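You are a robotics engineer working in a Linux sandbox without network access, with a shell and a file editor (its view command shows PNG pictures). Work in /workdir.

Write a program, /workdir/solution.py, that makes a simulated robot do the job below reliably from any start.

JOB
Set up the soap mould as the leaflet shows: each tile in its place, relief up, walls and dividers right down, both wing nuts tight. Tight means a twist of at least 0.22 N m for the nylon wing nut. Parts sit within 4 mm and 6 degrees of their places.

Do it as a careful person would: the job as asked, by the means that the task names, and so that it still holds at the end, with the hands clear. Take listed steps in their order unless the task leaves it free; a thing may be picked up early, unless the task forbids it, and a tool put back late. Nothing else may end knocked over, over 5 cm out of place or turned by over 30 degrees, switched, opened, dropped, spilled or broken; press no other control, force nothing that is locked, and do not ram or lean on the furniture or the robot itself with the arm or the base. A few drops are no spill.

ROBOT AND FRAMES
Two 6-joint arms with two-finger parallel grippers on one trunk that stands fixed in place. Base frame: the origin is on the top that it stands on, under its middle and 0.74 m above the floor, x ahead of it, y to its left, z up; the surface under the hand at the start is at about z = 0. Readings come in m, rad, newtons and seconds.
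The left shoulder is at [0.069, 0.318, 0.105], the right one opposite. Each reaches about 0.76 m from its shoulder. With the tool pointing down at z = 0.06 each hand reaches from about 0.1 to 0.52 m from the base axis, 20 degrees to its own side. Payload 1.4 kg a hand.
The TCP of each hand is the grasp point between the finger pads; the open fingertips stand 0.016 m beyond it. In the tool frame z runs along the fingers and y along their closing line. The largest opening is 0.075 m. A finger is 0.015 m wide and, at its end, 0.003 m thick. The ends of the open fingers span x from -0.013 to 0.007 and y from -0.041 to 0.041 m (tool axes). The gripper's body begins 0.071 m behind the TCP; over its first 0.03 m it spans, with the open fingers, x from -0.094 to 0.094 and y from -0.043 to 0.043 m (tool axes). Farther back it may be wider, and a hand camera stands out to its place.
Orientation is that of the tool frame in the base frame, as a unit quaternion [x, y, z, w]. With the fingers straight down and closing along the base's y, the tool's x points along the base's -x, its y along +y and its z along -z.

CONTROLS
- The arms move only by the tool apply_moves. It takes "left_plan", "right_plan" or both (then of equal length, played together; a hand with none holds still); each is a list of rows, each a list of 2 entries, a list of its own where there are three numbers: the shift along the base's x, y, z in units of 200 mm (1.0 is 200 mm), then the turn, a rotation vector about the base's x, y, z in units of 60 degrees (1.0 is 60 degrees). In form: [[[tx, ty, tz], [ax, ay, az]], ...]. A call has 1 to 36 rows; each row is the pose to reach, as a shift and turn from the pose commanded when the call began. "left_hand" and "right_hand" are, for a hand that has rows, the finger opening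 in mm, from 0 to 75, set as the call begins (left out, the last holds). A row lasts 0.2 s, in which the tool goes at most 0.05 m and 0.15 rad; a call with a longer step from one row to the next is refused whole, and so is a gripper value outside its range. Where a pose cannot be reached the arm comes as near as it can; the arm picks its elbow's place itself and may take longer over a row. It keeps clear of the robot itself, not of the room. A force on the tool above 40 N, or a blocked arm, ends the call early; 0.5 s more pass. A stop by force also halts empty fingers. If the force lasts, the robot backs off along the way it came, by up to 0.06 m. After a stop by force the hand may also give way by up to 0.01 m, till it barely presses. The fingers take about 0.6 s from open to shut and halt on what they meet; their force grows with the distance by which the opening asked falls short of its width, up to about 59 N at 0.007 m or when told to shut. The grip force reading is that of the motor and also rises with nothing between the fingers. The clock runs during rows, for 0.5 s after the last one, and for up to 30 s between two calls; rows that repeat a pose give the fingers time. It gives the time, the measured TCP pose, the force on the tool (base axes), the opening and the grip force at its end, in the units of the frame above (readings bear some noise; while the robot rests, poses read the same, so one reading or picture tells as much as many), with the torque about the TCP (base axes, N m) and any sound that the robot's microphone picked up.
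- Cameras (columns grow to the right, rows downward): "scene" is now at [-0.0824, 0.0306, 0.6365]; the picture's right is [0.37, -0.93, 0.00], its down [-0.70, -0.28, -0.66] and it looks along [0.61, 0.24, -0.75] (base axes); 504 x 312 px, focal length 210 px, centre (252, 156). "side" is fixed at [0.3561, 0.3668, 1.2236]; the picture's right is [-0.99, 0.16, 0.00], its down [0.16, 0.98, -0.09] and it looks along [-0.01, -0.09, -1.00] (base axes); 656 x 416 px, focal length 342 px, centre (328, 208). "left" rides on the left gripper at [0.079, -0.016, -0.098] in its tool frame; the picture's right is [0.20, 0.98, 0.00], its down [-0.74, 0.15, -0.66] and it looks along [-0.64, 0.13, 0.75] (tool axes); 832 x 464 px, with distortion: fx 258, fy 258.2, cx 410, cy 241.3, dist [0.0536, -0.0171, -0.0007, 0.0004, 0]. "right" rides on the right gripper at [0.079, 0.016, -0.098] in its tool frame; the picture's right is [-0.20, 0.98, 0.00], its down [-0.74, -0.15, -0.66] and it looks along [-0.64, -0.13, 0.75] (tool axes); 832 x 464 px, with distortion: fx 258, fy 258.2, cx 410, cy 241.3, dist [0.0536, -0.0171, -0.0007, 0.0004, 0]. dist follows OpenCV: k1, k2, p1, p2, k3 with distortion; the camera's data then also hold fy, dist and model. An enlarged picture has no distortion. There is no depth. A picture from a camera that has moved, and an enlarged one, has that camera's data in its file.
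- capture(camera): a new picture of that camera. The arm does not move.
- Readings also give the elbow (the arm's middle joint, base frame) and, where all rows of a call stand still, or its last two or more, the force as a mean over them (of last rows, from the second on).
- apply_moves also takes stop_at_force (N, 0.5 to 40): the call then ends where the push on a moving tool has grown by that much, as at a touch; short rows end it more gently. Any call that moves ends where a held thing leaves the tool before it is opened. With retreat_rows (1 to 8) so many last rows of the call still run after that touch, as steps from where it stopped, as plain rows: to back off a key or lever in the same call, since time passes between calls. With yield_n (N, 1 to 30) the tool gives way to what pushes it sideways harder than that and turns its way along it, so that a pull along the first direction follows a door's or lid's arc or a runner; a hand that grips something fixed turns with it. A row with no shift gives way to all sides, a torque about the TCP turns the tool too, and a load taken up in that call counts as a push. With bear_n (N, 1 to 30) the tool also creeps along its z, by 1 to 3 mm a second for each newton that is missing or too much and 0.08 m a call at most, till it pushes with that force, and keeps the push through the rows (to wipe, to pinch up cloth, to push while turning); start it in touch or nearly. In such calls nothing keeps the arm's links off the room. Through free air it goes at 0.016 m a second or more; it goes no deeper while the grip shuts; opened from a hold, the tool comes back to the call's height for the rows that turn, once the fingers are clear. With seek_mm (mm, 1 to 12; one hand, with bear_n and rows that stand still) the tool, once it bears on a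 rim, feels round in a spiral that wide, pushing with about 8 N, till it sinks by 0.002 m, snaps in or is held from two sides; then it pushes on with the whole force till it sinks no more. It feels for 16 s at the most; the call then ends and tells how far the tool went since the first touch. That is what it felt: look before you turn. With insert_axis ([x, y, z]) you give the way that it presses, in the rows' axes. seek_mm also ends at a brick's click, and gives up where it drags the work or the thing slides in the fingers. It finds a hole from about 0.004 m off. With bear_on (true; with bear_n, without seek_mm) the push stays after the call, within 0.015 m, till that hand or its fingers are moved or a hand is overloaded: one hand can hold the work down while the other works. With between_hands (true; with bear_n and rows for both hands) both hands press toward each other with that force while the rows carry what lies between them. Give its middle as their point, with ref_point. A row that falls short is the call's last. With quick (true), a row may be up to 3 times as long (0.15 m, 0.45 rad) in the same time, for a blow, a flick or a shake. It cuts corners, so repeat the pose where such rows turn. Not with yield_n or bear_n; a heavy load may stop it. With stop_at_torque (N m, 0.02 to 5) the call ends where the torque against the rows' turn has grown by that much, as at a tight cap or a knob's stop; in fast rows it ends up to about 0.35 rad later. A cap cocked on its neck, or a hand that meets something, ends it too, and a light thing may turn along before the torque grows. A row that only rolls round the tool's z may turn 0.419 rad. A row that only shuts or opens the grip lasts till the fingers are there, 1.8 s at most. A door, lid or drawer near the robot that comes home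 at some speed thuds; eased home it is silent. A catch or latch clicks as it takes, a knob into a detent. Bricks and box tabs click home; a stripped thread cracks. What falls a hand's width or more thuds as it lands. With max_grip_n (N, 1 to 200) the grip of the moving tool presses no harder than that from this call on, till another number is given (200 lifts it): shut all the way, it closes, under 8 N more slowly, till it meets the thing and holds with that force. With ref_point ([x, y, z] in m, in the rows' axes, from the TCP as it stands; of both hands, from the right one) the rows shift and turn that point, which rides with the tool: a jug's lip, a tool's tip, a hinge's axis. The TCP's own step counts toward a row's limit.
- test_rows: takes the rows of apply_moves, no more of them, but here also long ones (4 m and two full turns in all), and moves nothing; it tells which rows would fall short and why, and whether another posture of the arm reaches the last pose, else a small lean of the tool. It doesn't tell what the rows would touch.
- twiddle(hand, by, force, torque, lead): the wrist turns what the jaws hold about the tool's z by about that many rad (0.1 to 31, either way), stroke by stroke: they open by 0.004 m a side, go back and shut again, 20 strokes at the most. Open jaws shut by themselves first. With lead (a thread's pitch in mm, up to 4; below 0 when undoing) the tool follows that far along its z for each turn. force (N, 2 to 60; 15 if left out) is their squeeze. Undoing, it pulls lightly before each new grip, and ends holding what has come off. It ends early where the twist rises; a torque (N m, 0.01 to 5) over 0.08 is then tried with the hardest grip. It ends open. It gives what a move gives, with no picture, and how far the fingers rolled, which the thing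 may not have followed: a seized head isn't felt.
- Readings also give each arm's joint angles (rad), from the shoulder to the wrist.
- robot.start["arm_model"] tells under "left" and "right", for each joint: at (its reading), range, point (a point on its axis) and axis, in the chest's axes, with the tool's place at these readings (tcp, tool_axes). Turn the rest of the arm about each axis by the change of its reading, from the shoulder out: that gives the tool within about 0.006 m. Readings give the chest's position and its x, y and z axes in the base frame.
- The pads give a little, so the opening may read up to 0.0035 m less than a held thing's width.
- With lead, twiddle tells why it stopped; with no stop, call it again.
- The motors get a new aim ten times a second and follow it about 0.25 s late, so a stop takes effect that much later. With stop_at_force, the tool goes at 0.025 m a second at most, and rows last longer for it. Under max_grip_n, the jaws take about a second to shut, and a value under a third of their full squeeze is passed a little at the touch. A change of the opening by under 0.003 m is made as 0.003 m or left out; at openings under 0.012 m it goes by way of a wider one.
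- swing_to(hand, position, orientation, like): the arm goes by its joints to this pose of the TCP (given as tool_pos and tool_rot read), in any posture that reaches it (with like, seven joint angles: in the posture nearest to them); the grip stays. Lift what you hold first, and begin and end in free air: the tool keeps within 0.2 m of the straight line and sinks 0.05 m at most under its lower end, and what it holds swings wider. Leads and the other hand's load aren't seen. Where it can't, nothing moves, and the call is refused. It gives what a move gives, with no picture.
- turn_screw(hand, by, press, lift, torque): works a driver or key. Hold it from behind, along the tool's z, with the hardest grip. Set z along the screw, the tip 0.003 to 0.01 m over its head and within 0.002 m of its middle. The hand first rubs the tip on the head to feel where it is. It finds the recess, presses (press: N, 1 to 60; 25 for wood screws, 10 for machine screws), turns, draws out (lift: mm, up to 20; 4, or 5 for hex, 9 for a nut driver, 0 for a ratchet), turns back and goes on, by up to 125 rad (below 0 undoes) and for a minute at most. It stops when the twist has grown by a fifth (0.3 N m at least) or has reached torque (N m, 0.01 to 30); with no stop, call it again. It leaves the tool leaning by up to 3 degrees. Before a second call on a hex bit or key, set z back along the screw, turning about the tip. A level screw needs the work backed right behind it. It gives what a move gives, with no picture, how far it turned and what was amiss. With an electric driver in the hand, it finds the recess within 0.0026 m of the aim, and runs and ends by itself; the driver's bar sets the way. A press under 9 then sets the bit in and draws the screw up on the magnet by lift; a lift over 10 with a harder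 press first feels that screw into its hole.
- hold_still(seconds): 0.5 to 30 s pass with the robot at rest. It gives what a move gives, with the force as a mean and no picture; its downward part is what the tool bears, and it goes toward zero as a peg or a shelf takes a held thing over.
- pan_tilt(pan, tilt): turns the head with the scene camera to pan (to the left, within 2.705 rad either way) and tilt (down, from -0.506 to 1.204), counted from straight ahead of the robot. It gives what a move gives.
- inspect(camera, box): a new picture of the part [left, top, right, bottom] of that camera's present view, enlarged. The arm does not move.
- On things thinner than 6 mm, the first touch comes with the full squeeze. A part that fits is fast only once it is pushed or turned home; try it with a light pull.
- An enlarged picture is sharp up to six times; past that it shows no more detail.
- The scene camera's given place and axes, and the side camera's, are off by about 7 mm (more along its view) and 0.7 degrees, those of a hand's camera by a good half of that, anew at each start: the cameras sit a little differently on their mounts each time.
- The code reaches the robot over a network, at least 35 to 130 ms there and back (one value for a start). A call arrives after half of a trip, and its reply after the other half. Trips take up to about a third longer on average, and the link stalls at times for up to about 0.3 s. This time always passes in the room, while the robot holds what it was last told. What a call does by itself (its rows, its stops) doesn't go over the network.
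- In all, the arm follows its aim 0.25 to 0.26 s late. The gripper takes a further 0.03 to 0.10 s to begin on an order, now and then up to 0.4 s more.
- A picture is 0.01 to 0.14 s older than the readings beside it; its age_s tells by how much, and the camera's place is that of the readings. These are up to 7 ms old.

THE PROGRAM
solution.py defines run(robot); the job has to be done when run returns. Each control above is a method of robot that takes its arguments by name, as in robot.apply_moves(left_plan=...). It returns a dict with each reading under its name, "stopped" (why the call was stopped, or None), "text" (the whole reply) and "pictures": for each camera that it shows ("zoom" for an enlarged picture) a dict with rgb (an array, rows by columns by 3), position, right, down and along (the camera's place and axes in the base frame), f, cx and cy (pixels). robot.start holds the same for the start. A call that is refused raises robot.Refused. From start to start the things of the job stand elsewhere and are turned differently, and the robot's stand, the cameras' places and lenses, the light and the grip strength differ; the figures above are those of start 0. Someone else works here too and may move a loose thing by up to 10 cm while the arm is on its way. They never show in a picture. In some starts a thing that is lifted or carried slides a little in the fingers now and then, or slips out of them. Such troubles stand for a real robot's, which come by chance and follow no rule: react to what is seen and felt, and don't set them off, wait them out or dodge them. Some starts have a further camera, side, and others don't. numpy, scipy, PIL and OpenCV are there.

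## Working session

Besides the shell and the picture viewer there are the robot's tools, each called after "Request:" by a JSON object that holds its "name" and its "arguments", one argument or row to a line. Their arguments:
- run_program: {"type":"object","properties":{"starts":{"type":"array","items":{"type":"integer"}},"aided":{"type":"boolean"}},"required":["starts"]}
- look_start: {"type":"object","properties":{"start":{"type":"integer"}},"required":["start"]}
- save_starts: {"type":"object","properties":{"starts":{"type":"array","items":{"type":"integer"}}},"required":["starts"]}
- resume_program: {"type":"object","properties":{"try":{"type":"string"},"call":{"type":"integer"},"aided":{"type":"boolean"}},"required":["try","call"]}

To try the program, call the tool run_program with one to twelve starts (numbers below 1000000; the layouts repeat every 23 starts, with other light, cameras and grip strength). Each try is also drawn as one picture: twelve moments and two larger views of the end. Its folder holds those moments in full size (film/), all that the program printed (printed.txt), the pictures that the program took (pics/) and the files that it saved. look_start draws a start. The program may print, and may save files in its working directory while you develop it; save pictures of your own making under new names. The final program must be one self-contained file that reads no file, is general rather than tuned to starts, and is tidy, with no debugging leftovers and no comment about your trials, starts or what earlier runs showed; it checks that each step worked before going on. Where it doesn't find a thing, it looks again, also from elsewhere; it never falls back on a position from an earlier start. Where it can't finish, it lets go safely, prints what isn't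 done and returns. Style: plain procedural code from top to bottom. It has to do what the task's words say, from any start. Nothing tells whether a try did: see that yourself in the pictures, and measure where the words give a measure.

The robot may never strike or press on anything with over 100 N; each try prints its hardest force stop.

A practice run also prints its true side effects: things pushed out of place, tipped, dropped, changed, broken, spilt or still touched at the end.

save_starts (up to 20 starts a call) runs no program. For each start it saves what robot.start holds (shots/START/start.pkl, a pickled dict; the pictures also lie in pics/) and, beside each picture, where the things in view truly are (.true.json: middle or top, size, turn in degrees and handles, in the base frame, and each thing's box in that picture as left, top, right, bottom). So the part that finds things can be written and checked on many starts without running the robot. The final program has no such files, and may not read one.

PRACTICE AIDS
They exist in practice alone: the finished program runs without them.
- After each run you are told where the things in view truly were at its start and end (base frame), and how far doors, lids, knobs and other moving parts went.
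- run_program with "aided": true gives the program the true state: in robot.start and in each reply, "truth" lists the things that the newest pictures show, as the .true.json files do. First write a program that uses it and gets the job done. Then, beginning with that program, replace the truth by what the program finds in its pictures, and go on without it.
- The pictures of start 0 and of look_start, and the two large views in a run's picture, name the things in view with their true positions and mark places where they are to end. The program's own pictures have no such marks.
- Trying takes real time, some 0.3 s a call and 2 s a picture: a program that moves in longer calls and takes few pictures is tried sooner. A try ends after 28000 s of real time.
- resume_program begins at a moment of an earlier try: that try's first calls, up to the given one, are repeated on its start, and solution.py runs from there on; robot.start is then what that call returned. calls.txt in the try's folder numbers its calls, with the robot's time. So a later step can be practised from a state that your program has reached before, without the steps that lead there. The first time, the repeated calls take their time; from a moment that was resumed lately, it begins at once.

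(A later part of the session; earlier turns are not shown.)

```bash
cd /workdir; cat src/9z_job.py; cat dev/trace.py; cat dev/stat.py; cat dev/tr.sh
```

```text
# ---------------------------------------------------------------- the job

def begin(robot):
    """All that the program knows, as one dict; at first only what the start's readings tell."""
    start = robot.start
    job = {"robot": robot, "now": dict(start), "first pan": start["head pan, tilt"][0],
           "lens": dict(start["pictures"], head=start["pictures"]["scene"]), "head": camera_pose(start["pictures"]["scene"]),
           "bench colour": {}, "walls": [], "clutter": np.ones(np.ceil(np.diff(BENCH, axis=0)[0] / CELL).astype(int), np.float32),
           "adrift": set(ARMS), "out": set(ARMS), "calibrated": False,
           "kind": {"base": "base", "rack": "rack"}, "poses": {}, "last seen": {}, "held": None, "placed": {}, "tight": set(),
           "doubted": set(), "in vain": [], "failed": {}, "setbacks": 0}
    job["command"] = {arm: joints(job, arm) for arm in ARMS}
    job["nominal mount"] = dict({arm: inv(read_pose(job, arm)) @ camera_pose(job["lens"][arm]) for arm in ARMS}, head=np.eye(4))
    for kind, _ in sum(STEPS, []):
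        job["kind"][f"{kind} {sum(other == kind for other in job['kind'].values()) + 1}"] = kind
    return job


def parts(job):
    return [name for name, kind in job["kind"].items() if kind in ENTRY]


def prepare(job):
    """Finds the parts and what stands around them, and calibrates the robot on them."""
    job.update(stand=dict.fromkeys(ARMS + ["head"], np.eye(4)), mount=dict(job["nominal mount"]), poses={},
               calibration=dict.fromkeys(ARMS, np.zeros(6)), joint_error=dict.fromkeys(ARMS, np.zeros(6)))
    views = [wide_view(job, vantage) for vantage in VANTAGES]
    for names, least_area in ((["base"], 0.05), (parts(job), 0.0064)):
        merits = survey(job, names, views)
        if "base" not in job["poses"]:
            raise Setback("the mould's base is not to be seen")
        merits.update(find_rack(job, views))
        align_head(job, views)
        map_clutter(job, views, least_area)
    calibrate(job, views)
    job["doubted"] = {name for name in merits if merits[name] < LIKELY}


def find_rack(job, views):
    """Fits the rack and its dividers as one, taking what looked like the long divider for either row. Gives their merits."""
    names = ["rack"] + [name for name in parts(job) if job["kind"][name] in DIVIDERS]
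    slots = [np.eye(4)] + [shift(x, y, RACK_TOP) for kind in DIVIDERS for x, y in RACK_SLOTS[kind]]
    row, tries = job["poses"].get(names[1]), [(0.5, None)]
    for turn, y in [] if row is None else [(turn, y) for turn in (0, np.pi) for y in (-0.024, 0.024)]:
        rack = pose(rz(heading(row) + turn), apply(row, (0, y, 0)) * [1, 1, 0])
        trial = dict(job, poses=dict(job["poses"], **{name: rack @ slot for name, slot in zip(names, slots)}))
        tries.append((find_group(trial, views, names, (0, 5)), trial["poses"]))
    poses = best_of(tries)[1]
    job["poses"].update(poses or {})
    return dict.fromkeys(names if poses else [], SURE)


def empty(job, seats):
    return [(kind, seat) for kind, seat in seats if not any(seat is taken for taken in job["placed"].values())]


def open_seats(job):
    """The seats that are still empty in the first step that is not done."""
    return next((empty(job, step) for step in STEPS if empty(job, step)), [])


def loose_nuts(job):
    return [name for name in job["placed"] if job["kind"][name] == "nut" and name not in job["tight"]]


def next_move(job):
    """Brings one part to its seat, or a stage nearer to it. A part that lies astray on the mould goes first."""
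    if loose_nuts(job) and not job["held"]:
        return screw_down(job, loose_nuts(job)[0])
    seats, loose = open_seats(job), [name for name in parts(job) if name in job["poses"] and name not in job["placed"]]
    in_hand = [job["held"]["name"]] if job["held"] else []
    astray = [name for name in loose if on_mould(job, name) and name not in in_hand]
    due = [name for name in loose if job["kind"][name] in dict(seats)]
    plan = plan_move(job, in_hand or astray or due, [] if len(in_hand + astray) > 1 else seats)
    if plan is None:
        for name in [] if in_hand else astray or due:
            job["doubted"].add(name)
            rule_out(job, job["kind"][name], job["poses"][name])
        raise Setback("no way is found to take the next part")
    try:
        if job["held"] or pick(job, plan):
            (put_in if "seat" in plan else hand_over if "next grasp" in plan else put_down)(job, plan)
    except Setback:
        job["failed"].setdefault(job["kind"][plan["name"]], []).append(plan["grasp"])
        raise


def get_clear(job, arm):
    """Lifts what the hand holds over the mould, or else lets go of whatever is between its fingers and draws back."""
    held = job["held"]
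    if holds(job, arm):
        lowest = outline(job, held["name"])[:, 2].min()
        if lowest < 0.1 and glide(job, arm, [shift(0, 0, 0.105 - lowest) @ tool(job, arm)], step=0.008):
            let_go(job)
    elif held or tool(job, arm)[2, 3] < 0.125:
        glide(job, arm, [tool(job, arm)] * 2, jaws=opening(job, arm) + 0.012 * (job["now"][arm + "_finger_force"] > 3))
        glide(job, arm, [aim(job, arm) @ shift(0, 0, -0.05 if held else -0.03)], step=0.008)


def camera_beliefs(views):
    return [prior(view["body"], None, view["pose"], 0.8, 0.1) for view in views]


def find_group(job, views, names, spreads=(0, 5, 25, 60)):
    """Finds some things again that move as one. Gives how well they show, or 0 if they are not found."""
    scene, before, best = bench_scene(job), poses_with(job, views), (0.4, None)
    for mm in spreads:
        if best[0] < 0.7:
            poses = search(views, scene, before, names, set(names), (mm, mm, 0), (0, 0, mm / 4)) if mm else before
            priors = camera_beliefs(views) + [belief(job, name, poses) for name in names]
            result = fit(views, scene, poses, priors, set(names), (6, 4, 3), 3.0)
            if total_share(result, names) > best[0] + 0.03:
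                best = total_share(result, names), result
    if best[1] is None:
        return 0
    adopt(job, best[1], names)
    return best[0]


def out_of_place(job, views, names):
    """Those of the named parts that do not show where they should in the views."""
    poses = poses_with(job, views)
    priors = camera_beliefs(views) + [prior(name, None, poses[name], 0.7, 0.3) for name in job["poses"]]
    result = fit(views, bench_scene(job), poses, priors, set(job["poses"]), (4, 3), 3.0)
    return [name for name in names if result["count"][name] > 40 and shows(job, result, name) < 0.5]


def take_stock(job):
    """Gets the hands out of the way, and finds anew the mould and each part that is not where it was."""
    for arm in sorted(job["out"], key=lambda arm: holds(job, arm)):
        get_clear(job, arm)
    views = [wide_view(job, vantage) for vantage in VANTAGES[:2]]
    job["last seen"].update(job["poses"])
    for name in job["doubted"]:
        job["poses"].pop(name, None)
        job["placed"].pop(name, None)
    if not find_group(job, views, mould(job)):
        raise Setback("the mould is not to be seen")
    loose = [name for name in parts(job) if name not in job["placed"] and not (job["held"] and job["held"]["name"] == name)]
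    if "rack" in job["poses"] and out_of_place(job, views, ["rack"]):
        find_group(job, views, ["rack"])
    lost = [name for name in loose if name not in job["poses"]] + out_of_place(job, views, [name for name in loose if name in job["poses"]])
    merits = survey(job, lost, views)
    spotted = {name: job["poses"].pop(name) for name in lost if name in job["poses"]}
    for name in sorted(lost, key=merits.get, reverse=True):
        guesses = [poses[name] for poses in (spotted, job["last seen"]) if name in poses]
        if job["kind"][name] == "nut" and placed_of(job, "cleat"):
            guesses += [on_stud(job, seat, 0.004, yaw) for _, seat in empty(job, STEPS[-1]) for yaw in np.arange(4) * np.pi / 4]
        track_down(job, name, views, guesses)
    exposed = [name for name in job["placed"] if job["kind"][name] in TILES + ("wall",) and not placed_of(job, "long divider")]
    for name in out_of_place(job, views, exposed) if exposed else []:
        seat = job["placed"].pop(name)
        if not track_down(job, name, views, [job["last seen"][name]]) or sits_in(job, name, seat, 0.0015):
            job["placed"][name], job["poses"][name] = seat, job["last seen"][name]
    for name in [name for name in lost if name in job["poses"]]:
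        for kind, seat in empty(job, sum(STEPS, [])):
            if kind == job["kind"][name] and sits_in(job, name, seat):
                job["placed"][name] = seat
    job["doubted"].clear()


def work(job):
    """Goes through the leaflet's steps, and takes stock after each setback. Ends when all is done or nothing comes of many tries."""
    tries, done, unsure = 0, 0, False
    while (open_seats(job) or loose_nuts(job) or unsure) and tries < 14:
        try:
            if not job["calibrated"]:
                prepare(job)
            elif unsure or job["doubted"]:
                take_stock(job)
            unsure = False
            if open_seats(job) or loose_nuts(job):
                next_move(job)
        except (Setback, job["robot"].Refused) as setback:
            print("Setback:", setback)
            job["setbacks"], unsure = job["setbacks"] + 1, True
            if job["held"]:
                job["held"]["setbacks"] += 1
        progress = len(job["placed"]) + len(job["tight"])
        tries, done = (0, progress) if progress > done else (tries + 1, done)


def finish(job):
    """Lays down what is still held, takes the hands clear, and tells what is not done."""
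    try:
        if job["held"]:
            plan = plan_aside(job, job["held"]["name"], job["held"])
            if plan:
                put_down(job, plan)
        for arm in sorted(job["out"]):
            get_clear(job, arm)
            rest(job, arm)
    except (Setback, job["robot"].Refused) as setback:
        print("Setback:", setback)
    undone = [f"{name} is not in place" for name in parts(job) if name not in job["placed"]] + [f"{name} is not tight" for name in loose_nuts(job)]
    print("Not done: " + "; ".join(undone) if undone else "The mould is set up.")


def run(robot):
    job = begin(robot)
    work(job)
    finish(job)

# ================= dev only
import re, pickle, time, json, os, traceback
np.set_printoptions(precision=1, suppress=True, linewidth=220)
LOG = open('trace.txt', 'w', buffering=1)
CALLS = [0]; SEEN = {}
class Proxy:
    def __init__(s, r): s.r = r; s.start = r.start; s.Refused = r.Refused
    def __getattr__(s, n):
        f = getattr(s.r, n)
        def g(*a, **k):
            CALLS[0] += 1
            out = f(*a, **k)
            if out.get('stopped'): log('   STOPPED', n, out['stopped'])
            if n not in ('inspect', 'capture'):
                for l in out.get('text', '').split('\n'):
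                    key = re.sub(r'[-0-9.]+', '#', l)
                    if l.split(':')[0] not in s.start and 'mean force' not in l and 'joints allow' not in l and 'stopped in row' not in l and SEEN.setdefault(key, 0) < (50 if re.search('sound|heard|click|thud|crack', l) else 2):
                        SEEN[key] += 1; log('   TEXT', n, l)
            return out
        return g
def log(*a): print(re.sub(r'\[ ', '[', re.sub(r'(?<![0-9])-0\.(?![0-9])', '0.', re.sub(' +', ' ', ' '.join(map(str, (CALLS[0],) + a))))), file=LOG)
def mmdeg(d): return np.r_[d[:3] * 1e3, np.degrees(d[3:])]
def draw(view, scene, poses, wanted, spacing=3.0):
    im = np.clip(view['rgb'], 0, 255).astype(np.uint8).copy()
    e = visible_edges(view, scene, poses, set(wanted), spacing)
    if len(e['uv']):
        e['at'], e['quality'] = edge_candidates(view, e, 3)
        gap, w, _ = edge_residuals(view, e, poses, [], 2.5)
        for p, g, ww in zip(e['uv'], gap, w):
            im[int(round(p[1])), int(round(p[0]))] = (0, 255, 255) if ww > 0.1 and abs(g) < 1.3 else (255, 0, 0)
    return im
DEPTH = [0]; LASTFIT = {}
_fit = fit
def fit(views, scene, poses, priors, wanted, *a, **k):
    r = _fit(views, scene, poses, priors, wanted, *a, **k)
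    LASTFIT.update(views=views, scene=scene, r=r, wanted=wanted, priors=priors, n=LASTFIT.get('n', 0) + 1)
    return r
def show_fit(tag):
    if 'r' not in LASTFIT: return
    f = LASTFIT; r = f['r']
    ims = [draw(v, f['scene'], r['poses'], f['wanted']) for v in f['views']]
    h = max(i.shape[0] for i in ims)
    cv2.imwrite(f'fit_{CALLS[0]:04d}_{tag}.jpg', np.hstack([np.pad(i, ((0, h - i.shape[0]), (0, 0), (0, 0))) for i in ims])[..., ::-1], [1, 92])
    out = []
    for p in f['priors']:
        P = r['poses'][p['parent']] if p['parent'] else np.eye(4)
        d = mmdeg(offset(inv(P) @ r['poses'][p['body']], p['nominal']))
        if p is f['priors'][-1] or p is f['priors'][0] or np.abs(d).max() > 2:
            out.append(f"{p['body'].split(' at ')[0]} {r['share'].get(p['body'], total_share(r, f['wanted'])):.2f}/{r['count'].get(p['body'], sum(r['count'].values()))} {d}")
    log('   fit', tag, f"x{f['n']}", ' | '.join(out)); LASTFIT.clear()
def traced(name, after=None, show=False):
    f = globals()[name]
    def g(*a, **k):
        t = time.time()
        if show: LASTFIT.clear()
        try:
            out = f(*a, **k)
        except Setback as e:
            if show: show_fit(name)
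            log(name, 'SETBACK', e); raise
        if show: show_fit(name)
        try:
            if after: log(name, after(out, *a, **k))
        except Exception as e: log(name, 'trace error', e)
        return out
    globals()[name] = g
def forces(job, arm): return f"F{np.array(job['now'][arm + '_force']).round().astype(int)} lag{(offset(aim(job, arm), tool(job, arm))[:3] * 1e3).round().astype(int)}"
traced('fingertips_seen', lambda o, *a: None if o is None else o * 1e3, True)
traced('anchored', None, True)
traced('solve_calibration', lambda o, job, c, *a: f"{c} {o} dq{np.degrees(job['calibration'][c])} stand{mmdeg(offset(job['stand'][c], np.eye(4)))} mount{mmdeg(offset(job['mount'][c], job['nominal mount'][c]))}")
traced('map_clutter', lambda o, job, *a: np.array([job['walls'][1][2][1], job['walls'][0][3][1]]) * 1e3)
traced('survey', lambda o, job, names, v: f"{len(v)} views " + ' '.join(f"{n}:{MERIT.get(n, 0):.2f}{np.round(job['poses'][n][:3, 3] * 1e3).astype(int) if n in job['poses'] else None}" for n in names))
MERIT = {}
_spot = spot
def spot(job, v, name, *a, **k):
    o = _spot(job, v, name, *a, **k); MERIT[name] = o[0]; return o
traced('sight', None, True)
traced('locate', None, True)
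traced('plan_move', lambda p, *a: p and f"{p['name']} {p['grasp']['arm']} g{p['grasp']['index']} {'seat' if 'seat' in p else 'rough' if 'rough' in p else 'hand' if 'next grasp' in p else 'bench'} cost {p['cost']:.1f} {(p['goal'][:3, 3] * 1e3).astype(int)}")
traced('line_up', lambda o, job, arm, target, *a, **k: f"{mmdeg(offset(tool(job, arm), target))} {forces(job, arm)}")
traced('scrub', lambda o, job, arm, *a: f"z {tool(job, arm)[2, 3] * 1e3:.1f} {forces(job, arm)}")
traced('lower', lambda o, job, arm, target, *a, **k: f"{mmdeg(offset(tool(job, arm), target))} z {tool(job, arm)[2, 3] * 1e3:.1f} {forces(job, arm)}")
traced('set_jaws', lambda o, job, arm, w, *a, **k: f"{arm} {w * 1e3:.1f} -> {opening(job, arm) * 1e3:.1f} {job['now'][arm + '_finger_force']} at {tool(job, arm)[:3, 3] * 1e3} {forces(job, arm)}")
traced('read_nut', lambda o, job, arm, name: f"{o * 1e3:.1f} yaw {np.degrees(heading(job['poses'][name])) % 180:.0f} rel {(np.degrees(heading(job['poses'][name]) - heading(tool(job, arm))) + 90) % 180 - 90:.0f}", True)
traced('plan_stroke', lambda o, *a: f"{o['arm']} {np.degrees(rotvec(o['lean']))} {np.degrees(o['first']):.0f}")
traced('turn_nut', lambda o, job, st, *a: f"{o} {job['now'][st['arm'] + '_wrist_torque'][2]:.2f} idle {np.median(st['idle']):.2f} left {stroke_yaw(job, st) - st['last']:.2f} of {st['first'] - st['last']:.2f} grip {job['now'][st['arm'] + '_finger_force']} {opening(job, st['arm']) * 1e3:.1f} off {(apply(tool(job, st['arm']), [-0.002, -0.001, 0.016]) - st['centre']) * 1e3} {forces(job, st['arm'])}")
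traced('find_group', lambda o, j, v, n, *a: f'{n[0]} {o}', True)
def rel(k, T, goal): return mmdeg(offset(min([inv(goal) @ T @ a for a in alike(k)], key=lambda A: apart(k, A, np.eye(4))), np.eye(4)))
traced('misfit', lambda o, k, T, goal: f"{k} {np.array(o) * 1e3} {rel(k, T, goal)}")
def save_state(job):
    st = {k: v for k, v in job.items() if k != 'robot'}
    st['now'] = {k: v for k, v in st['now'].items() if k != 'pictures'}
    seats = [s for step in STEPS for _, s in step]
    st['placed'] = {n: [i for i, s in enumerate(seats) if s is t][0] for n, t in job['placed'].items()}
    st['lens'] = {k: dict(v, rgb=np.zeros(v['rgb'].shape[:2] + (0,))) for k, v in job['lens'].items()}
    pickle.dump(st, open(f'state_{CALLS[0]:04d}.pkl', 'wb'))
def load_state(path, robot):
    job = pickle.load(open(path, 'rb')); job['robot'] = robot; job.setdefault('doubted', set()); job.setdefault('tight', set()); job.setdefault('in vain', [])
    seats = [s for step in STEPS for _, s in step]
    job['placed'] = {n: seats[i] for n, i in job['placed'].items()}
    if 'racks' in job:
        L = [T for k, T in job['racks'] if k == 'long divider'][0]; Sh = [T for k, T in job.pop('racks') if k != 'long divider'][0]
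        job['kind']['rack'] = 'rack'; job['poses']['rack'] = pose(rz(heading(L)), apply(L, (0, 0.024 * np.sign((inv(L) @ Sh)[1, 3]), 0)) * [1, 1, 0])
        job.update({'failed': {}, 'setbacks': 0, 'last seen': {}, 'bench colour': {'head': job['bench colour']}, 'doubted': set()})
    return job
import resource
_next_move, _take_stock, _prepare = next_move, take_stock, prepare
def staged(f):
    def g(job):
        if f is not _prepare: save_state(job)
        log('====', f.__name__, f"t={job['now']['time']:.0f} real={time.time() - T0:.0f} placed={len(job['placed'])} {resource.getrusage(0).ru_maxrss // 1000}MB")
        try:
            return f(job)
        except Setback as e:
            log('!!!!', e); raise
    return g
next_move, take_stock, prepare = map(staged, (next_move, take_stock, prepare))
_route = route
def route(*a):
    o = _route(*a)
    if o[1].min() < min(o[1][0], o[1][-1], 0.012) - 0.004: log('   route lacks', 'least', round(o[1].min() * 1e3), 'ends', (o[1][[0, -1]] * 1e3).round())
    return o
def brief(T): return None if T is None else f"{(T[:3, 3] * 1e3).astype(int)} up{T[2, :3].round(2) * 100} yaw {np.degrees(heading(T)):.0f}"
traced('out_of_place', lambda o, *a: o)
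traced('wall_faces', lambda o, *a: np.array(list(o.values())) * 1e3)
traced('push_outward', lambda o, *a: o)
_rwr = right_way_round
def right_way_round(views, scene, poses, name, kind):
    o = _rwr(views, scene, poses, name, kind)
    if kind in TILES and (views[0]['source'] != 'head' or o[2, 2] < 0.5):
        log('   marks', views[0]['source'], name, round(o[2, 2]), [round(float(sum(marks_seen(v, scene, dict(poses, **{name: T}), name, kind) for v in views)), 2) for T in (o, o @ flipped(kind))])
    return o
_best_guess = best_guess
def best_guess(job, views, name, guesses):
    t = time.time(); o = _best_guess(job, views, name, guesses)
    log('best_guess', name, views[0]['source'], len(guesses), f"{o[0]:.2f}", brief(o[1]), f"{time.time() - t:.0f}s")
    if o[1] is not None:
        scene = bench_scene(job) + [(name, SHAPES[job['kind'][name]], np.eye(4))]
        LASTFIT.update(views=views, scene=scene, r=dict(poses=dict(poses_with(job, views), **{name: o[1]})), wanted={name}, priors=[])
        show_fit('guess_' + views[0]['source'])
    st = {k: v for k, v in job.items() if k not in ('robot', 'now', 'lens', 'placed')}
    pickle.dump((st, [dict(v, maps={}, rgb=v['rgb'].astype(np.uint8)) for v in views], name, guesses), open(f"guess_{CALLS[0]:04d}_{name[:4]}.pkl", 'wb'))
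    return o
JOB = {}; _begin = begin
def begin(robot):
    JOB['job'] = _begin(robot); return JOB['job']
_run = run
T0 = time.time()
def run(robot):
    robot = Proxy(robot)
    try:
        if RESUME and robot.start['time'] > 1:
            def gap(p):
                now = pickle.load(open('/workdir/' + p, 'rb'))['now']
                return abs(now['time'] - robot.start['time']) + 1000 * sum(norm(np.subtract(now[k], robot.start.get(k, now[k]))) for k in ('left_tool_pos', 'right_tool_pos'))
            path = min(RESUME, key=gap)
            CALLS[0] = int(path[-8:-4]); job = JOB['job'] = load_state('/workdir/' + path, robot); log('resumed', path, gap(path))
            EXPERIMENT(job) if 'EXPERIMENT' in globals() else (work(job), finish(job))
        else:
            _run(robot)
    except Exception:
        log(traceback.format_exc()[-500:]); print(traceback.format_exc()[-100:])
    if JOB: save_state(JOB['job'])
    log("end", f"real={time.time() - T0:.0f}")
import sys,re,glob
# stat.py RUNGLOB : one line per run: for each move kind(arm) tries[s scrubs] final misfit
for d in sorted(glob.glob('/workdir/runs/'+sys.argv[1]+'*')):
    out=[];cur=None
    for l in open(d+'/trace.txt'):
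        w=l.split()
        if len(w)<2: continue
        if w[1]=='plan_move':
            m=re.match(r'\d+ plan_move (\w+)(?: (divider))? \d (\w)\w+ g\w+ (\w+)',l)
            cur=dict(n=(m[1][:4]+m[3].upper()+dict(seat='',bench='>',rough='~',hand='=')[m[4]]) if m else 'NONE',s=0,u=0,f='',c=w[0]); out.append(cur)
        elif cur:
            if w[1]=='scrub': cur['s']+=1
            if w[1]=='line_up': cur['u']+=1
            if w[1]=='misfit': cur['f']=re.search(r'\[(.*?)\]',l)[1].replace(' ','/')
            if w[1]=='turn_nut': cur['t']=cur.get('t',0)+1; cur['f']=f"t{cur['t']}:{w[3]}"
            if w[1]=='!!!!': cur['f']+=f" !{w[0]}:{' '.join(w[2:])[4:28]}!"
        if w[1]=='end': out.append(dict(n='end',s=0,u=0,f=' '.join(w[2:]),c=w[0]))
    print(d.split('/')[-1],' '.join(f"{c['n']}{'s'*c['s']}{'u'*(c['u']-2-c.get('t',0))}({c['f']})" for c in out))
#!/bin/bash
# tr.sh RUN [from] [lines] [width] : compact trace
grep -v '^ *File\|^ *[~^]' /workdir/runs/$1*/trace.txt | awk -v a=${2:-0} '$1>=a' | sed 's/fit locate/loc/; s/ [0-9.]*\/[0-9]* \[[-0-9. ]*\] |/ |/' | cut -c1-${4:-150} | head -${3:-80}
```

```bash
cd /workdir; grep -n "push_outward\|plan_move wall" runs/052_start103/trace.txt; n=$(grep "plan_move wall" runs/052_start103/trace.txt | head -1 | cut -d' ' -f1); dev/tr.sh 052_start103 $n 70 170
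```

```text
171:225 plan_move wall 1 left g236 seat cost 1.2 [394 17 18]
207:314 push_outward None
212:320 plan_move wall 2 left g130 seat cost 1.3 [283 61 17]
242:380 push_outward None
225 loc x1 left | sun 2 0.87/272 [0.8 -0.7 -0.3 0.2 0. 0.1]
225 misfit sun [1.1 -0.2] [0.8 -0.7 -0.3 0.2 0. 0.1]
225 ==== next_move t=405 real=381 placed=6 427MB
225 plan_move wall 1 left g236 seat cost 1.2 [394 17 18]
227 fit sight x1 left | wall 1 0.84/266 [0.3 -0.2 0. 0. -0.1 -0.1]
228 line_up [0.6 0. 2.9 0. -0.1 -0.1] F[0 0 1] lag[-1 1 -4]
230 set_jaws left 0.0 -> 13.5 54.0 at [380.8 280.9 41.1] F[0 0 3] lag[-1 0 -4]
230 misfit wall [415.2 32.1] [-238.3 -110.3 31.9 -149.4 100.4 0.1]
231 misfit wall [417. 56.8] [-238.6 -113.3 53.6 149. -99.8 1.8]
235 loc x2 left | wall 1 0.69/466 [0.7 -0.1 -0.8 0.3 0.2 0.4]
235 misfit wall [4.6 24. ] [-4.5 -0.8 21.3 -1.9 1. -0.1]
237 line_up [-0.2 -0.2 0.2 0. -0.2 -0.3] F[2 -2 -1] lag[-1 -3 8]
242 lower [-0.8 0.4 0.9 -0.2 -0.1 0. ] z 57.3 F[-2 3 -1] lag[1 -3 0]
245 loc x1 left | wall 1 0.92/329 [-0.1 -0.2 0.1 0.3 0. -0.1]
245 misfit wall [1. -0.4] [0.6 -0.7 -0.9 -0.2 -0.2 0.1]
247 lower [3.9 -4. 9.5 -1. -1.3 0.2] z 66.1 F[0 -1 5] lag[-1 0 -12]
250 loc x1 left | wall 1 0.77/450 [0.3 0.4 -0.1 -0.6 0.4 0. ]
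250 misfit wall [9.7 9.4] [3.3 8.6 8.4 2.1 -0.3 0.2]
256 line_up [0.1 0. 0.4 0.2 0.3 0. ] F[2 -2 0] lag[1 0 6]
260 lower [-1.1 0.6 1.7 -0.1 -0.2 -0.1] z 58.2 F[1 -2 7] lag[3 -2 -3]
263 loc x1 left | wall 1 0.84/326 [-0.1 -0.1 0.2 0.1 -0.1 0. ]
263 misfit wall [1.4 -0.6] [-0.1 -1.1 -1. -0.1 -0.2 -0.1]
266 loc x1 left | wall 1 0.86/323 [0. -0.2 0.1 0.2 0. 0. ]
269 lower [3.3 -1.1 9.3 -0.4 -1. 0.1] z 65.8 F[2 -2 8] lag[3 -2 -14]
272 loc x2 left | wall 1 0.69/459 [0. 0.2 -0.1 -0.3 0. 0.1]
272 misfit wall [6.1 8.7] [0.5 5.9 8. 1. -0.2 -0.1]
279 line_up [0.4 0.2 -2.2 0.2 0. 0.1] F[2 -1 1] lag[0 -1 7]
285 lower [-0.2 0. 1.6 -0.3 -0.2 0. ] z 58.1 F[1 0 4] lag[1 -1 -7]
288 loc x1 left | wall 1 0.85/321 [0. -0.1 0. 0.2 0. -0.1]
288 misfit wall [0.6 -0.8] [-0.1 -0.1 -1.2 0. -0.1 0.2]
291 loc x1 left | wall 1 0.87/316 [0. 0. 0. 0.1 0. 0. ]
293 lower [7.4 -5. 10. -1.1 -1.6 0.2] z 66.3 F[1 -3 6] lag[-2 3 -10]
296 loc x1 left | wall 1 0.79/456 [0.2 0.2 -0.1 -0.4 0.3 0.1]
296 misfit wall [13.7 9.2] [2.6 13.4 8.3 2.5 -0.3 0. ]
302 line_up [0.4 0.8 -2.7 0.1 0.1 -0.1] F[0 0 0] lag[1 -1 8]
308 lower [-0.1 0.2 1.3 -0.2 -0.2 0. ] z 57.8 F[1 -2 7] lag[2 0 -5]
311 loc x1 left | wall 1 0.87/322 [0. -0.2 0. 0.2 0.1 -0.1]
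311 misfit wall [0.5 -0.7] [0.1 -0.4 -1.1 -0.2 -0.2 -0.1]
314 loc x1 left | wall 1 0.86/319 [0. 0. 0. 0.1 0. 0. ]
314 push_outward None
316 set_jaws left 30.2 -> 30.6 0.0 at [395.2 16.2 58.9] F[-2 2 -1] lag[1 0 -1]
320 loc x1 left | wall 1 0.88/524 [-0.3 -0.3 -0.8 0.3 0.1 -0.1]
320 misfit wall [0.8 -0.5] [0.3 0.3 -0.8 -0.3 -0.1 -0.1]
320 ==== next_move t=496 real=473 placed=7 427MB
320 plan_move wall 2 left g130 seat cost 1.3 [283 61 17]
322 fit sight x1 left | wall 2 0.90/209 [-0.2 -0.3 0. 0. 0. -0.1]
323 line_up [-0.5 -0.5 -1.4 0. 0.7 0. ] F[3 -1 1] lag[0 2 2]
325 set_jaws left 0.0 -> 13.5 53.5 at [351.1 237.8 40.9] F[2 -1 0] lag[0 1 2]
325 misfit wall [312.7 -18.1] [186.5 7.2 -18.1 0. 0. -69. ]
326 misfit wall [312.8 5.6] [186.8 8.6 4.1 0.6 0.4 -68.7]
330 loc x1 left | base 0.76/276 [-3.2 0.6 0. -0.1 -0.1 -0.1] | flower 1 0.83/164 [0. -2.2 0.2 0.8 0.3 0. ] | wall 2 0.85/319 [0.2 -0.4 -1.3 0.7 0. 0.4]
330 misfit wall [6.9 35.3] [4.8 -4.7 33.9 -0.6 -0.5 0.1]
333 line_up [-0.3 -0.6 -0.6 0. 0. 0.1] F[0 0 0] lag[-2 -2 -1]
334 lower [-0.8 -1. 11.4 -0.2 -0.1 0.2] z 66.9 F[1 1 10] lag[-1 -2 -13]
337 loc x1 left | wall 2 0.80/328 [-0.4 -0.3 0. 0.2 -0.7 0.1]
337 misfit wall [2.3 11.2] [-1.6 1. 10.6 -0.2 -0.2 0.1]
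338 scrub z 63.8 F[0 0 1] lag[0 6 -8]
339 lower [-1.6 -8.4 7.5 -2.7 0.6 0.1] z 63.0 F[1 0 8] lag[0 10 -16]
342 loc x1 left | wall 2 0.82/335 [-0.9 0.1 0.1 -0.1 -1.4 0.1]
342 misfit wall [12.1 11.6] [-11.9 -1.2 7.2 -0.1 1.8 0.1]
346 line_up [-0.1 0.3 -1.2 0.2 -0.1 0. ] F[0 -1 -1] lag[1 0 3]
348 lower [0. -3.9 9.5 -1.8 -0.3 -0.1] z 65.0 F[-1 -1 4] lag[1 6 -11]
351 loc x1 left | wall 2 0.79/329 [0. -0.2 -0.1 0.2 0. 0.1]
351 misfit wall [5.8 11.5] [-5. -2.1 7.5 -1.1 1.6 -0.3]
352 scrub z 60.7 F[-1 2 2] lag[1 4 -6]
353 lower [-0.4 -2.2 4.7 -1.3 -0.3 -0.1] z 60.3 F[-1 2 4] lag[1 5 -11]
356 loc x1 left | wall 2 0.76/261 [-0.8 0.2 0. -0.3 -1.2 -0.2]
356 misfit wall [2.4 2.8] [-0.6 -1.6 2.3 -0.4 -0.2 0.3]
360 lower [1.6 0. 1.7 -0.7 -0.9 0.4] z 60.6 F[-1 2 4] lag[-8 2 -6]
363 loc x1 left | wall 2 0.75/265 [-0.1 0.2 0. -0.2 -0.1 0. ]
```

```bash
cd /workdir; cat src/3_vision.py src/7z_fallen.py
```

```text
# ---------------------------------------------------------------- fitting shapes to pictures

OPPONENT = np.array([[0.33, 0.33, 0.33], [2.5, -2.5, 0.0], [0.0, 2.0, -2.0]], np.float32)


def opponent(rgb):
    """Brightness, red against green and green against blue, on a log scale."""
    return np.log(rgb + 10).astype(np.float32) @ OPPONENT.T


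def camera_pose(picture):
    R = np.array([picture["right"], picture["down"], picture["along"]]).T
    return pose(Rotation.from_matrix(R).as_matrix(), picture["position"])


def make_view(picture, body, mount):
    """A picture whose camera sits at mount on the named body."""
    return {"rgb": cv2.GaussianBlur(picture["rgb"].astype(np.float32), (0, 0), 0.6), "f": picture["f"],
            "centre": np.array([picture["cx"], picture["cy"]]) - 0.5, "size": np.array(picture["rgb"].shape[1::-1]),
            "body": body, "mount": mount, "reported": camera_pose(picture)}


def project(view, points):
    return view["centre"] + view["f"] * points[..., :2] / np.maximum(points[..., 2:], 1e-3)


def rays_of(view, camera, uv):
    return np.c_[(uv - view["centre"]) / view["f"], np.ones(len(uv))] @ camera[:3, :3].T


def sample(image, uv):
    flat = uv.reshape(-1, 2).astype(np.float32)
    padded = np.vstack([flat, np.zeros((1024 - len(flat) % 1024, 2), np.float32)]).reshape(-1, 1024, 2)
    out = cv2.remap(image, padded, None, cv2.INTER_LINEAR, borderMode=cv2.BORDER_REPLICATE)
    return out.reshape(-1, *image.shape[2:])[:len(flat)].reshape(uv.shape[:-1] + image.shape[2:])


def cast(origin, rays, placed):
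    """The first hit of each ray: its depth, material and surface normal. placed holds (name, shape, pose)."""
    depth = np.where(rays[:, 2] < -1e-6, -origin[2] / np.minimum(rays[:, 2], -1e-6), 9.0)
    material = np.where(depth < 2, MATERIALS.index("table"), MATERIALS.index("room"))
    normal = np.tile([0.0, 0.0, 1.0], (len(rays), 1))
    depth = depth * 1.1 + 0.01
    for _, solid, T in placed:
        o, d = (origin - T[:3, 3]) @ T[:3, :3], rays @ T[:3, :3] + 1e-12
        a, b = (solid["box"][0] - 1e-4 - o) / d, (solid["box"][1] + 1e-4 - o) / d
        near = np.nonzero(np.maximum(np.minimum(a, b).max(1), 0) < np.maximum(a, b).min(1))[0]
        for faces, m in zip(solid["planes"], solid["material"] if len(near) else []):
            slope = faces[:, :3] @ d[near].T + 1e-15
            t = -(faces[:, :3] @ o + faces[:, 3])[:, None] / slope
            t_in = np.where(slope < 0, t, -9)
            enter = t_in.max(0)
            hit = (enter < np.where(slope > 0, t, 9).min(0)) & (enter > 0) & (enter < depth[near])
            k = near[hit]
            depth[k], material[k], normal[k] = enter[hit], m, faces[t_in[:, hit].argmax(0), :3] @ T[:3, :3].T
    return depth, material, normal


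def visible_edges(view, scene, poses, wanted, spacing):
    """Edge points of the wanted bodies that show in a view, each with the colour step expected across it.

    scene holds (name of a body, shape, the shape's pose on that body)."""
    camera, scene = poses[view["body"]] @ view["mount"], scene + view.get("only here", [])
    placed = [(name, solid, poses[name] @ local) for name, solid, local in scene]
    found = [np.zeros((0, 9))]
    for k, (name, solid, T) in enumerate(placed):
        if name in wanted and set(solid["material"]) != {MATERIALS.index("unknown")}:
            M = inv(camera) @ T
            points = apply(M, solid["points"])
            uv = project(view, points)
            step = project(view, points + solid["tangents"] @ M[:3, :3].T) - uv
            length = norm(step) + 1e-9
            keep = np.nonzero((points[:, 2] > 0.02) & (uv > 4).all(1) & (uv < view["size"] - 5).all(1))[0]
            keep = keep[np.diff(np.floor(np.cumsum(length[keep]) / spacing), prepend=0) > 0]
            found.append(np.c_[np.full(len(keep), k), apply(scene[k][2], solid["points"][keep]), uv[keep],
                               step[keep, ::-1] * [1, -1] / length[keep, None], points[keep, 2]])
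    found = np.vstack(found)
    found = found[cast(camera[:3, 3], rays_of(view, camera, found[:, 4:6]), placed)[0] > found[:, 8] - 0.0008]
    uv, across, n = found[:, 4:6], found[:, 6:8], len(found)
    depth, material, normal = cast(camera[:3, 3], rays_of(view, camera, np.vstack([uv - across, uv + across])), placed)
    up = normal[:, 2]
    colour = opponent(ALBEDO[material] * (0.52 + 0.48 * up * np.abs(up).clip(0.5) * np.where(up > 0, 1, 0.4))[:, None])
    change, known = colour[n:] - colour[:n], material != MATERIALS.index("unknown")
    black = material == MATERIALS.index("black")
    keep = (norm(change) > 0.2) & known[:n] & known[n:] & ~(black[:n] & black[n:])
    keep &= np.minimum(depth[:n], depth[n:]) > found[:, 8] - 0.012
    found = found[keep]
    return {"body": np.array([scene[int(k)][0] for k in found[:, 0]], str), "point": found[:, 1:4],
            "uv": found[:, 4:6], "across": found[:, 6:8], "change": change[keep]}


def by_shade_alone(edges):
    """Which edges part two faces of much the same hue, so that it depends on the light how they show."""
    return norm(edges["change"][:, 1:]) < 0.35


def edge_candidates(view, edges, reach):
    """Up to three places along each edge's normal where the picture changes in the expected way, and how well."""
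    t = np.arange(-int(reach) - 3, int(reach) + 4)
    across = edges["across"]
    line = edges["uv"][:, None] + t[None, :, None] * across[:, None]
    profile = sum(sample(view["rgb"], line + k * (across[:, None, ::-1] * [1, -1])) for k in (-1.5, 0, 1.5)) / 3
    colour = opponent(profile)
    step = colour[:, 4:] - colour[:, :-4] + colour[:, 3:-1] - colour[:, 1:-3]
    size = norm(edges["change"])[:, None]
    agree = np.einsum("ntc,nc->nt", step, edges["change"] / size)
    quality = np.clip(agree / 1.8 / np.minimum(size, 0.9), 0, 1) * np.clip(1.5 * agree / (norm(step) + 1e-6), 0, 1)
    quality = np.maximum(quality, by_shade_alone(edges)[:, None] * np.clip(norm(step) - 0.15, 0, 0.25))
    slope = norm(profile[:, 3:-1] - profile[:, 1:-3])
    a, b, c = slope[:, :-2], slope[:, 1:-1], slope[:, 2:]
    quality = np.where((b >= a) & (b > c) & (b > 4) & (quality[:, 1:-1] > 0.12), quality[:, 1:-1], 0)
    at = t[3:-3] + 0.5 * (a - c) / np.minimum(a - 2 * b + c, -1e-6) + (edges["uv"] * across).sum(1, keepdims=True)
    best = np.argsort(-quality, axis=1)[:, :3]
    return np.take_along_axis(at, best, 1), np.take_along_axis(quality, best, 1)


def edge_points(edges, poses):
    world = np.zeros_like(edges["point"])
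    for name in set(edges["body"]):
        k = edges["body"] == name
        world[k] = apply(poses[name], edges["point"][k])
    return world


def edge_residuals(view, edges, poses, free, width):
    """Each edge point's gap (pixels) to its best candidate, its weight, and how the free bodies change the gap."""
    camera = poses[view["body"]] @ view["mount"]
    world, across = edge_points(edges, poses), edges["across"]
    points = apply(inv(camera), world)
    gaps = (project(view, points) * across).sum(1, keepdims=True) - edges["at"]
    merit = edges["quality"] * np.clip(1 - (gaps / width) ** 2, 0, 1) ** 2
    best = merit.argmax(1)[:, None]
    push = view["f"] / points[:, 2:] * np.c_[across, -(across * points[:, :2]).sum(1) / points[:, 2]] @ camera[:3, :3].T
    J = np.zeros((len(gaps), 6 * len(free)))
    for i, name in enumerate(free):
        sign = (edges["body"] == name) - float(view["body"] == name)
        k = np.nonzero(sign)[0]
        J[k, 6 * i:6 * i + 6] = sign[k, None] * np.c_[push[k], np.cross(world[k] - poses[name][:3, 3], push[k])]
    return np.take_along_axis(gaps, best, 1)[:, 0], np.take_along_axis(merit, best, 1)[:, 0], J


def prior(body, parent, nominal, mm, degrees, frame=None):
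    """Says that a body lies at nominal on its parent, give or take a shift and a turn in a frame on that parent."""
    sigma = np.r_[np.broadcast_to(mm, 3) / 1000, np.radians(np.broadcast_to(degrees, 3))]
    return {"body": body, "parent": parent, "nominal": nominal, "sigma": sigma, "frame": pose(p=nominal[:3, 3]) if frame is None else frame}


def lever(arm_of_lever):
    """Takes a shift and turn to the shift and turn of a point that lies so far off."""
    L = np.eye(6)
    L[:3, 3:] = np.cross(arm_of_lever, np.eye(3))
    return L


def prior_terms(priors, poses, free):
    H, g = 1e-6 * np.eye(6 * len(free)), np.zeros(6 * len(free))
    for p in priors:
        T, P = poses[p["body"]], poses[p["parent"]] if p["parent"] else np.eye(4)
        frame = P @ p["frame"]
        A = np.kron(np.eye(2), frame[:3, :3].T) / p["sigma"][:, None] @ lever(frame[:3, 3] - (P @ p["nominal"])[:3, 3])
        J = np.zeros((6, 6 * len(free)))
        J[:, 6 * free.index(p["body"]):][:, :6] = A
        if p["parent"] in free:
            J[:, 6 * free.index(p["parent"]):][:, :6] = -A @ lever(T[:3, 3] - P[:3, 3])
        H += J.T @ J
        g += J.T @ A @ offset(T, P @ p["nominal"])
    return H, g


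def fit(views, scene, poses, priors, wanted, reaches=(8, 4, 3), spacing=5.0):
    """Moves the bodies that have a prior till the wanted edges meet the pictures' edges.

    Gives the poses, each wanted body's share of edge points found and their number, and each moved body's covariance."""
    poses, free = dict(poses), [p["body"] for p in priors]
    for reach in reaches:
        seen = [(view, visible_edges(view, scene, poses, wanted, spacing)) for view in views]
        seen = [(view, edges) for view, edges in seen if len(edges["uv"])]
        for view, edges in seen:
            edges["at"], edges["quality"] = edge_candidates(view, edges, reach)
        for width in np.linspace(1.6, 0.6, 4) * reach:
            H, g = prior_terms(priors, poses, free)
            for view, edges in seen:
                gap, weight, J = edge_residuals(view, edges, poses, free, width)
                weight = weight / max(width / 2.5, 1) ** 2
                H += J.T @ (J * weight[:, None])
                g += J.T @ (gap * weight)
            for name, d in zip(free, -np.linalg.solve(H, g).reshape(-1, 6)):
                poses[name] = nudged(poses[name], d)
    tally = {name: np.zeros(3) for name in wanted}
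    for view, edges in seen:
        gap, weight, _ = edge_residuals(view, edges, poses, [], 2.5)
        worth = np.where(by_shade_alone(edges), 1, 2.5)
        for name, good, value in zip(edges["body"], (weight > 0.1) & (np.abs(gap) < 1.3), worth):
            tally[name] += good * value, value, 1
    covariance = np.linalg.inv(H)
    return {"poses": poses, "share": {name: found / (expected + 4) for name, (found, expected, _) in tally.items()},
            "count": {name: int(count) for name, (_, _, count) in tally.items()},
            "covariance": {name: covariance[6 * i:6 * i + 6, 6 * i:6 * i + 6] for i, name in enumerate(free)}}


def gradient_maps(view, blur):
    if blur not in view.setdefault("maps", {}):
        scale = max(blur / 1.5, 1)
        colour = opponent(cv2.resize(view["rgb"], None, fx=1 / scale, fy=1 / scale, interpolation=cv2.INTER_AREA))
        g = np.stack([cv2.Sobel(colour, cv2.CV_32F, 1, 0), cv2.Sobel(colour, cv2.CV_32F, 0, 1)]) / 4
        g /= np.sqrt((g ** 2).sum((0, 3), keepdims=True) + 0.25 ** 2)
        view["maps"][blur] = [cv2.GaussianBlur(half, (0, 0), min(blur / scale, 1.2)) for half in g], scale
    return view["maps"][blur]


def search(views, scene, poses, moved, wanted, mm, degrees, frame=None):
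    """A coarse search: moves some bodies together, by about so much in the given frame, to where the edges fit best."""
    rng = np.random.default_rng(0)
    frame = pose(p=poses[moved[0]][:3, 3]) if frame is None else frame
    axes, centre = frame[:3, :3], frame[:3, 3]
    spread = np.r_[np.broadcast_to(mm, 3) / 1000, np.radians(np.broadcast_to(degrees, 3))]
    seen = []
    for view in views:
        edges = visible_edges(view, scene, poses, wanted, 6.0)
        k = np.nonzero(np.isin(edges["body"], moved) != (view["body"] in moved))[0]
        k = rng.permutation(k)[:260 // len(views)]
        if len(k):
            way = edges["change"][k] / norm(edges["change"][k])[:, None]
            seen.append((view, edge_points(edges, poses)[k] - centre, edges["across"][k], way))
    if not seen:
        return dict(poses)

    def places(d, view, points):
        R, moves = rot(d[:, 3:] @ axes.T), d[:, None, :3] @ axes.T
        camera = poses[view["body"]] @ view["mount"]
        points = (points - moves) @ R if view["body"] in moved else points @ R.transpose(0, 2, 1) + moves
        return project(view, (points + centre - camera[:3, 3]) @ camera[:3, :3])

    d = np.vstack([np.zeros(6), rng.normal(size=(1200, 6)) * spread])
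    stray = max(np.median(norm(places(d[:50], view, points) - places(d[:1], view, points))) for view, points, _, _ in seen)
    for blur in [b for b in (12, 8, 5, 3) if b < stray / 2.2] + [2, 1.5]:
        score = -0.004 * ((d / (spread + 1e-9)) ** 2).sum(1) * sum(len(points) for _, points, _, _ in seen)
        for view, points, across, way in seen:
            (gx, gy), scale = gradient_maps(view, blur)
            uv = places(d, view, points)
            at = (uv + 0.5) / scale - 0.5
            answer = ((sample(gx, at) * across[:, :1] + sample(gy, at) * across[:, 1:]) * way).sum(2)
            score += (np.maximum(answer, -0.05) * ((uv > 0) & (uv < view["size"])).all(2)).sum(1)
        best = d[np.argsort(-score)[:20]]
        step = spread * min(0.45, blur / stray) * rng.uniform(0.3, 1.3, (600, 1))
        d = np.vstack([best, np.repeat(best, 30, 0) + rng.normal(size=(600, 6)) * step])
    M = pose(p=axes @ best[0, :3]) @ turned(np.eye(4), rot(axes @ best[0, 3:]), centre)
    return {name: M @ T if name in moved else T for name, T in poses.items()}


# ---------------------------------------------------------------- finding a part that has fallen or been moved

def face_points(kind):
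    """Points spread over the faces of a part's bulk, and for each the outward normal times the area that it stands for."""
    low, high = SHAPES[kind]["boxes"][0] if kind == "cleat" else SHAPES[kind]["box"] * ([0.9, 0.6, 0.9] if kind == "nut" else 1)
    counts = np.clip(np.round((high - low) / np.cbrt(np.prod(high - low)) * 3.5), 1, 16).astype(int)
    points, areas = [], []
    for axis in range(3):
        for sign, side in ((-1, low), (1, high)):
            steps = [side[k:k + 1] if k == axis else low[k] + (np.arange(n) + 0.5) / n * (high - low)[k] for k, n in enumerate(counts)]
            points.append(np.stack(np.meshgrid(*steps), -1).reshape(-1, 3))
            areas += [sign * np.eye(3)[axis] * np.prod(np.delete((high - low) / counts, axis))] * len(points[-1])
    return np.vstack(points), np.array(areas)


def relief_map(job):
    """The height of the known things over the bench, in cells of 2 mm."""
    xy = np.stack(np.meshgrid(*[np.arange(low, high, 0.002) for low, high in BENCH.T], indexing="ij"), -1)
    placed = [(name, solid, job["poses"][name]) for name, solid, _ in bench_scene(job) if job["poses"][name][2, 3] < 0.12]
    depth = cast(np.array([0, 0, 8.0]), np.c_[xy.reshape(-1, 2) / 8, -np.ones(xy.size // 2)], placed)[0]
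    return np.maximum(8 - depth, 0).reshape(xy.shape[:2]).astype(np.float32)


def evidence(job, view, kind):
    """For every second pixel: whether it speaks for (1) or against (-1) the part showing there, and the depth of the known things."""
    m, camera = SHAPES[kind]["material"][0], camera_of(view)
    poses, own = poses_with(job, [view]), view["material"][::2, ::2] == SHAPES[kind]["material"][0]
    rays = rays_of(view, camera, np.argwhere(np.ones_like(own))[:, ::-1] * 2.0)
    depth, material, _ = cast(camera[:3, 3], rays, [(name, solid, poses[name] @ local) for name, solid, local in bench_scene(job)])
    known = cv2.dilate((material == m).reshape(own.shape).astype(np.uint8), np.ones((3, 3))) > 0
    points = camera[:3, 3] + rays * np.minimum(depth, 2)[:, None] / np.where(material == 0, 1.1, 1)[:, None]
    on_bench = (free_of_clutter(job["clutter"], points[:, :2]) > 0).reshape(own.shape)
    value = np.where(own, 1.0 * (~known & on_bench), -1) * ~silhouettes(job, view, view["only here"])[::2, ::2]
    return np.dstack([cv2.GaussianBlur(value.astype(np.float32), (0, 0), 1), depth.reshape(own.shape)]).astype(np.float32)


def tumbled(job, views, kind, near=None):
    """Likely poses for a part that may lie anyhow, on the bench or on other things, judged by the materials in the views."""
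    rng, heights = np.random.default_rng(job["setbacks"]), relief_map(job)
    (points, areas), rim = face_points(kind), SHAPES[kind]["points"]
    points, feet = points - middle(kind), np.vstack([rim[::len(rim) // 150 + 1], points]) - middle(kind)
    maps, radius, seeds = [evidence(job, view, kind) for view in views], norm(feet).max(), []
    for view, values in zip(views, maps):
        camera = camera_of(view)
        rays = rays_of(view, camera, np.argwhere(values[..., 0] > 0.6)[:, ::-1] * 2.0)
        xy = camera[:2, 3] + rays[:, :2] * (rng.uniform(0, 0.07, (len(rays), 1)) - camera[2, 3]) / np.minimum(rays[:, 2:], -0.01)
        seeds.append(xy if near is None else xy[norm(xy - near[:2]) < radius + 0.06])
    if not sum(len(xy) for xy in seeds):
        return []

    def weigh(R, xy):
        turned_feet = feet @ R.transpose(0, 2, 1)
        gaps = turned_feet[..., 2] - sample(heights, (turned_feet[..., :2] + xy[:, None] - BENCH[0])[..., ::-1] / 0.002)
        centre = np.c_[xy, -gaps.min(1)]
        tipping = np.max([np.where(turned_feet @ way > -0.003, gaps, 1).min(1) for way in rz(np.arange(8) * np.pi / 4)[:, 0]], 0) + centre[:, 2]
        world, facing, score = points @ R.transpose(0, 2, 1) + centre[:, None], areas @ R.transpose(0, 2, 1), 0
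        for view, values in zip(views, maps):
            camera = camera_of(view)
            rays = world - camera[:3, 3]
            seen = rays @ camera[:3, :3]
            uv = project(view, seen)
            value, depth = np.moveaxis(sample(values, uv / 2), -1, 0)
            shown = ((uv > 0) & (uv < view["size"])).all(2) & (seen[..., 2] < depth + 0.003)
            score += (value * shown * np.maximum(-(facing * rays).sum(2), 0) / norm(rays)).sum(1)
        return score / len(views) / (norm(areas).sum() / 4) - 15 * tipping, centre

    n, faces = 6000, np.array([rx(k * np.pi / 2) for k in range(2)] + [ry(np.pi / 2)])
    R = rz(rng.uniform(0, 2 * np.pi, n)) @ rx(rng.normal(size=n) * rng.choice([0, 0.15, 0.5], n)) @ rz(rng.uniform(0, 2 * np.pi, n))
    R, xy = R @ rng.choice(faces, n), rng.choice(np.vstack(seeds), n) + rng.normal(size=(n, 2)) * 0.15 * radius
    score, centre = (np.concatenate(column) for column in zip(*[weigh(R[k:k + 1000], xy[k:k + 1000]) for k in range(0, n, 1000)]))
    for count, size in zip((60, 50, 40, 30, 24, 18, 12, 10, 8, 6, 5), np.geomspace(0.012, 0.0012, 11)):
        keep, extent = [], np.abs(R) @ np.ptp(SHAPES[kind]["box"], axis=0)
        for k in np.argsort(-score)[:1500]:
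            if len(keep) < count and (norm(centre[keep] - centre[k]) + norm(extent[keep] - extent[k])).min(initial=1) > 0.25 * radius:
                keep.append(k)
        steps = rng.normal(size=(len(keep), 1200 // count, 5)) * size * rng.choice([0, 0.5, 1.5], (len(keep), 1200 // count, 5))
        steps[:, 0] = 0
        turns = rot((steps[..., 2:] / np.maximum(norm(np.cross(feet[:, None], np.eye(3))).max(0), 0.02)).reshape(-1, 3))
        R, xy = np.repeat(R[keep], 1200 // count, 0) @ turns, (centre[keep, None, :2] + steps[..., :2]).reshape(-1, 2)
        score, centre = weigh(R, xy)
        best = score.reshape(len(keep), -1).argmax(1) + np.arange(len(keep)) * (1200 // count)
        R, score, centre = R[best], score[best], centre[best]
    return [pose(R[k], centre[k] - R[k] @ middle(kind)) for k in np.argsort(-score) if score[k] > 0.5 * score.max()]


def best_guess(job, views, name, guesses):
    """Fits each guess at a missing part's pose to the views. Gives how well the best one shows, and its pose.

    A part with nothing to lean on most likely lies level."""
    kind, around, tries = job["kind"][name], obstacles(job), [(0, None)]
    scene, poses = bench_scene(job) + [(name, SHAPES[kind], np.eye(4))], poses_with(job, views)
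    radii = np.ptp(SHAPES[kind]["box"], axis=0)[[[1, 2], [0, 2], [0, 1]]].max(1) / 2
    degrees = np.degrees(0.003 / np.maximum(radii, 0.02))
    for T in guesses + [T @ flipped(kind) for T in guesses if kind in ("cleat", "nut")]:
        alone = clearance(T[None], part_balls(kind, pose()), around, bench=False)[0] > 0.004
        for level in {False, alone}:
            spread = ((3, 3, 0), (0, 0, degrees.min())) if level else (3, degrees, T @ pose(p=middle(kind)))
            start = search(views, scene, dict(poses, **{name: levelled(kind, T)[0] if level else T}), [name], {name}, *spread)
            start[name] = right_way_round(views, scene, start, name, kind)
            result = fit(views, scene, start, [belief(job, name, start) if level else prior(name, None, start[name], 5, 5)], {name}, (5, 3, 3), 3.0)
            likely = 1 - alone * np.clip(40 * levelled(kind, result["poses"][name])[1] - 0.1, 0, 0.3)
            tries.append((likely * shows(job, result, name) * min(result["count"][name] / 60, 1) ** 0.3, result["poses"][name]))
    return best_of(tries)


def close_views(job, centre):
    """Pictures of a place from the nearer hand, taken from two sides and fitted to the known parts."""
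    views = []
    for arm in sorted(ARMS, key=lambda arm: norm(centre - arm_foot(arm))):
        for q in [] if views or holds(job, arm) else viewpoints(job, arm, [centre], 3)[1:]:
            travel(job, arm, q, 0.075)
            view = kept(job, look(job, arm, centre + corners_of(np.array([[-0.12, -0.12, 0], [0.12, 0.12, 0.04]]))))
            result = fit([view], bench_scene(job), poses_with(job, [view]), [prior(view["body"], None, view["pose"], 1, 0.2)], landmarks(job), (5, 3))
            views.append(with_materials(job, dict(view, pose=result["poses"][view["body"]])))
    return views


def track_down(job, name, views, guesses):
    """Looks for a part however it lies: first in the head's views, then from close by. Says whether it was found."""
    kind, last = job["kind"][name], job["last seen"].get(name, job["poses"]["base"])
    job["poses"].pop(name, None)
    merit, T = best_guess(job, views, name, [T for T in guesses + tumbled(job, views, kind) if not ruled_out(job, kind, T)])
    places = [apply(last, middle(kind)), last[:3, 3] + np.random.default_rng(job["setbacks"]).normal(size=3) * 0.1]
    if merit > 0.45:
        guesses = [T] + guesses
        places = [apply(T, middle(kind))] + [place for place in places if norm((place - apply(T, middle(kind)))[:2]) > 0.05]
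    for place in places:
        close = close_views(job, place * [1, 1, 0])
        closer, U = best_guess(job, close, name, guesses + tumbled(job, close, kind, place)) if close else (0, None)
        if closer > 0.6 or merit > 0.8:
            job["poses"][name] = U if closer > 0.6 else T
            return True
    if merit > 0.45:
        rule_out(job, kind, T)
    return False
```

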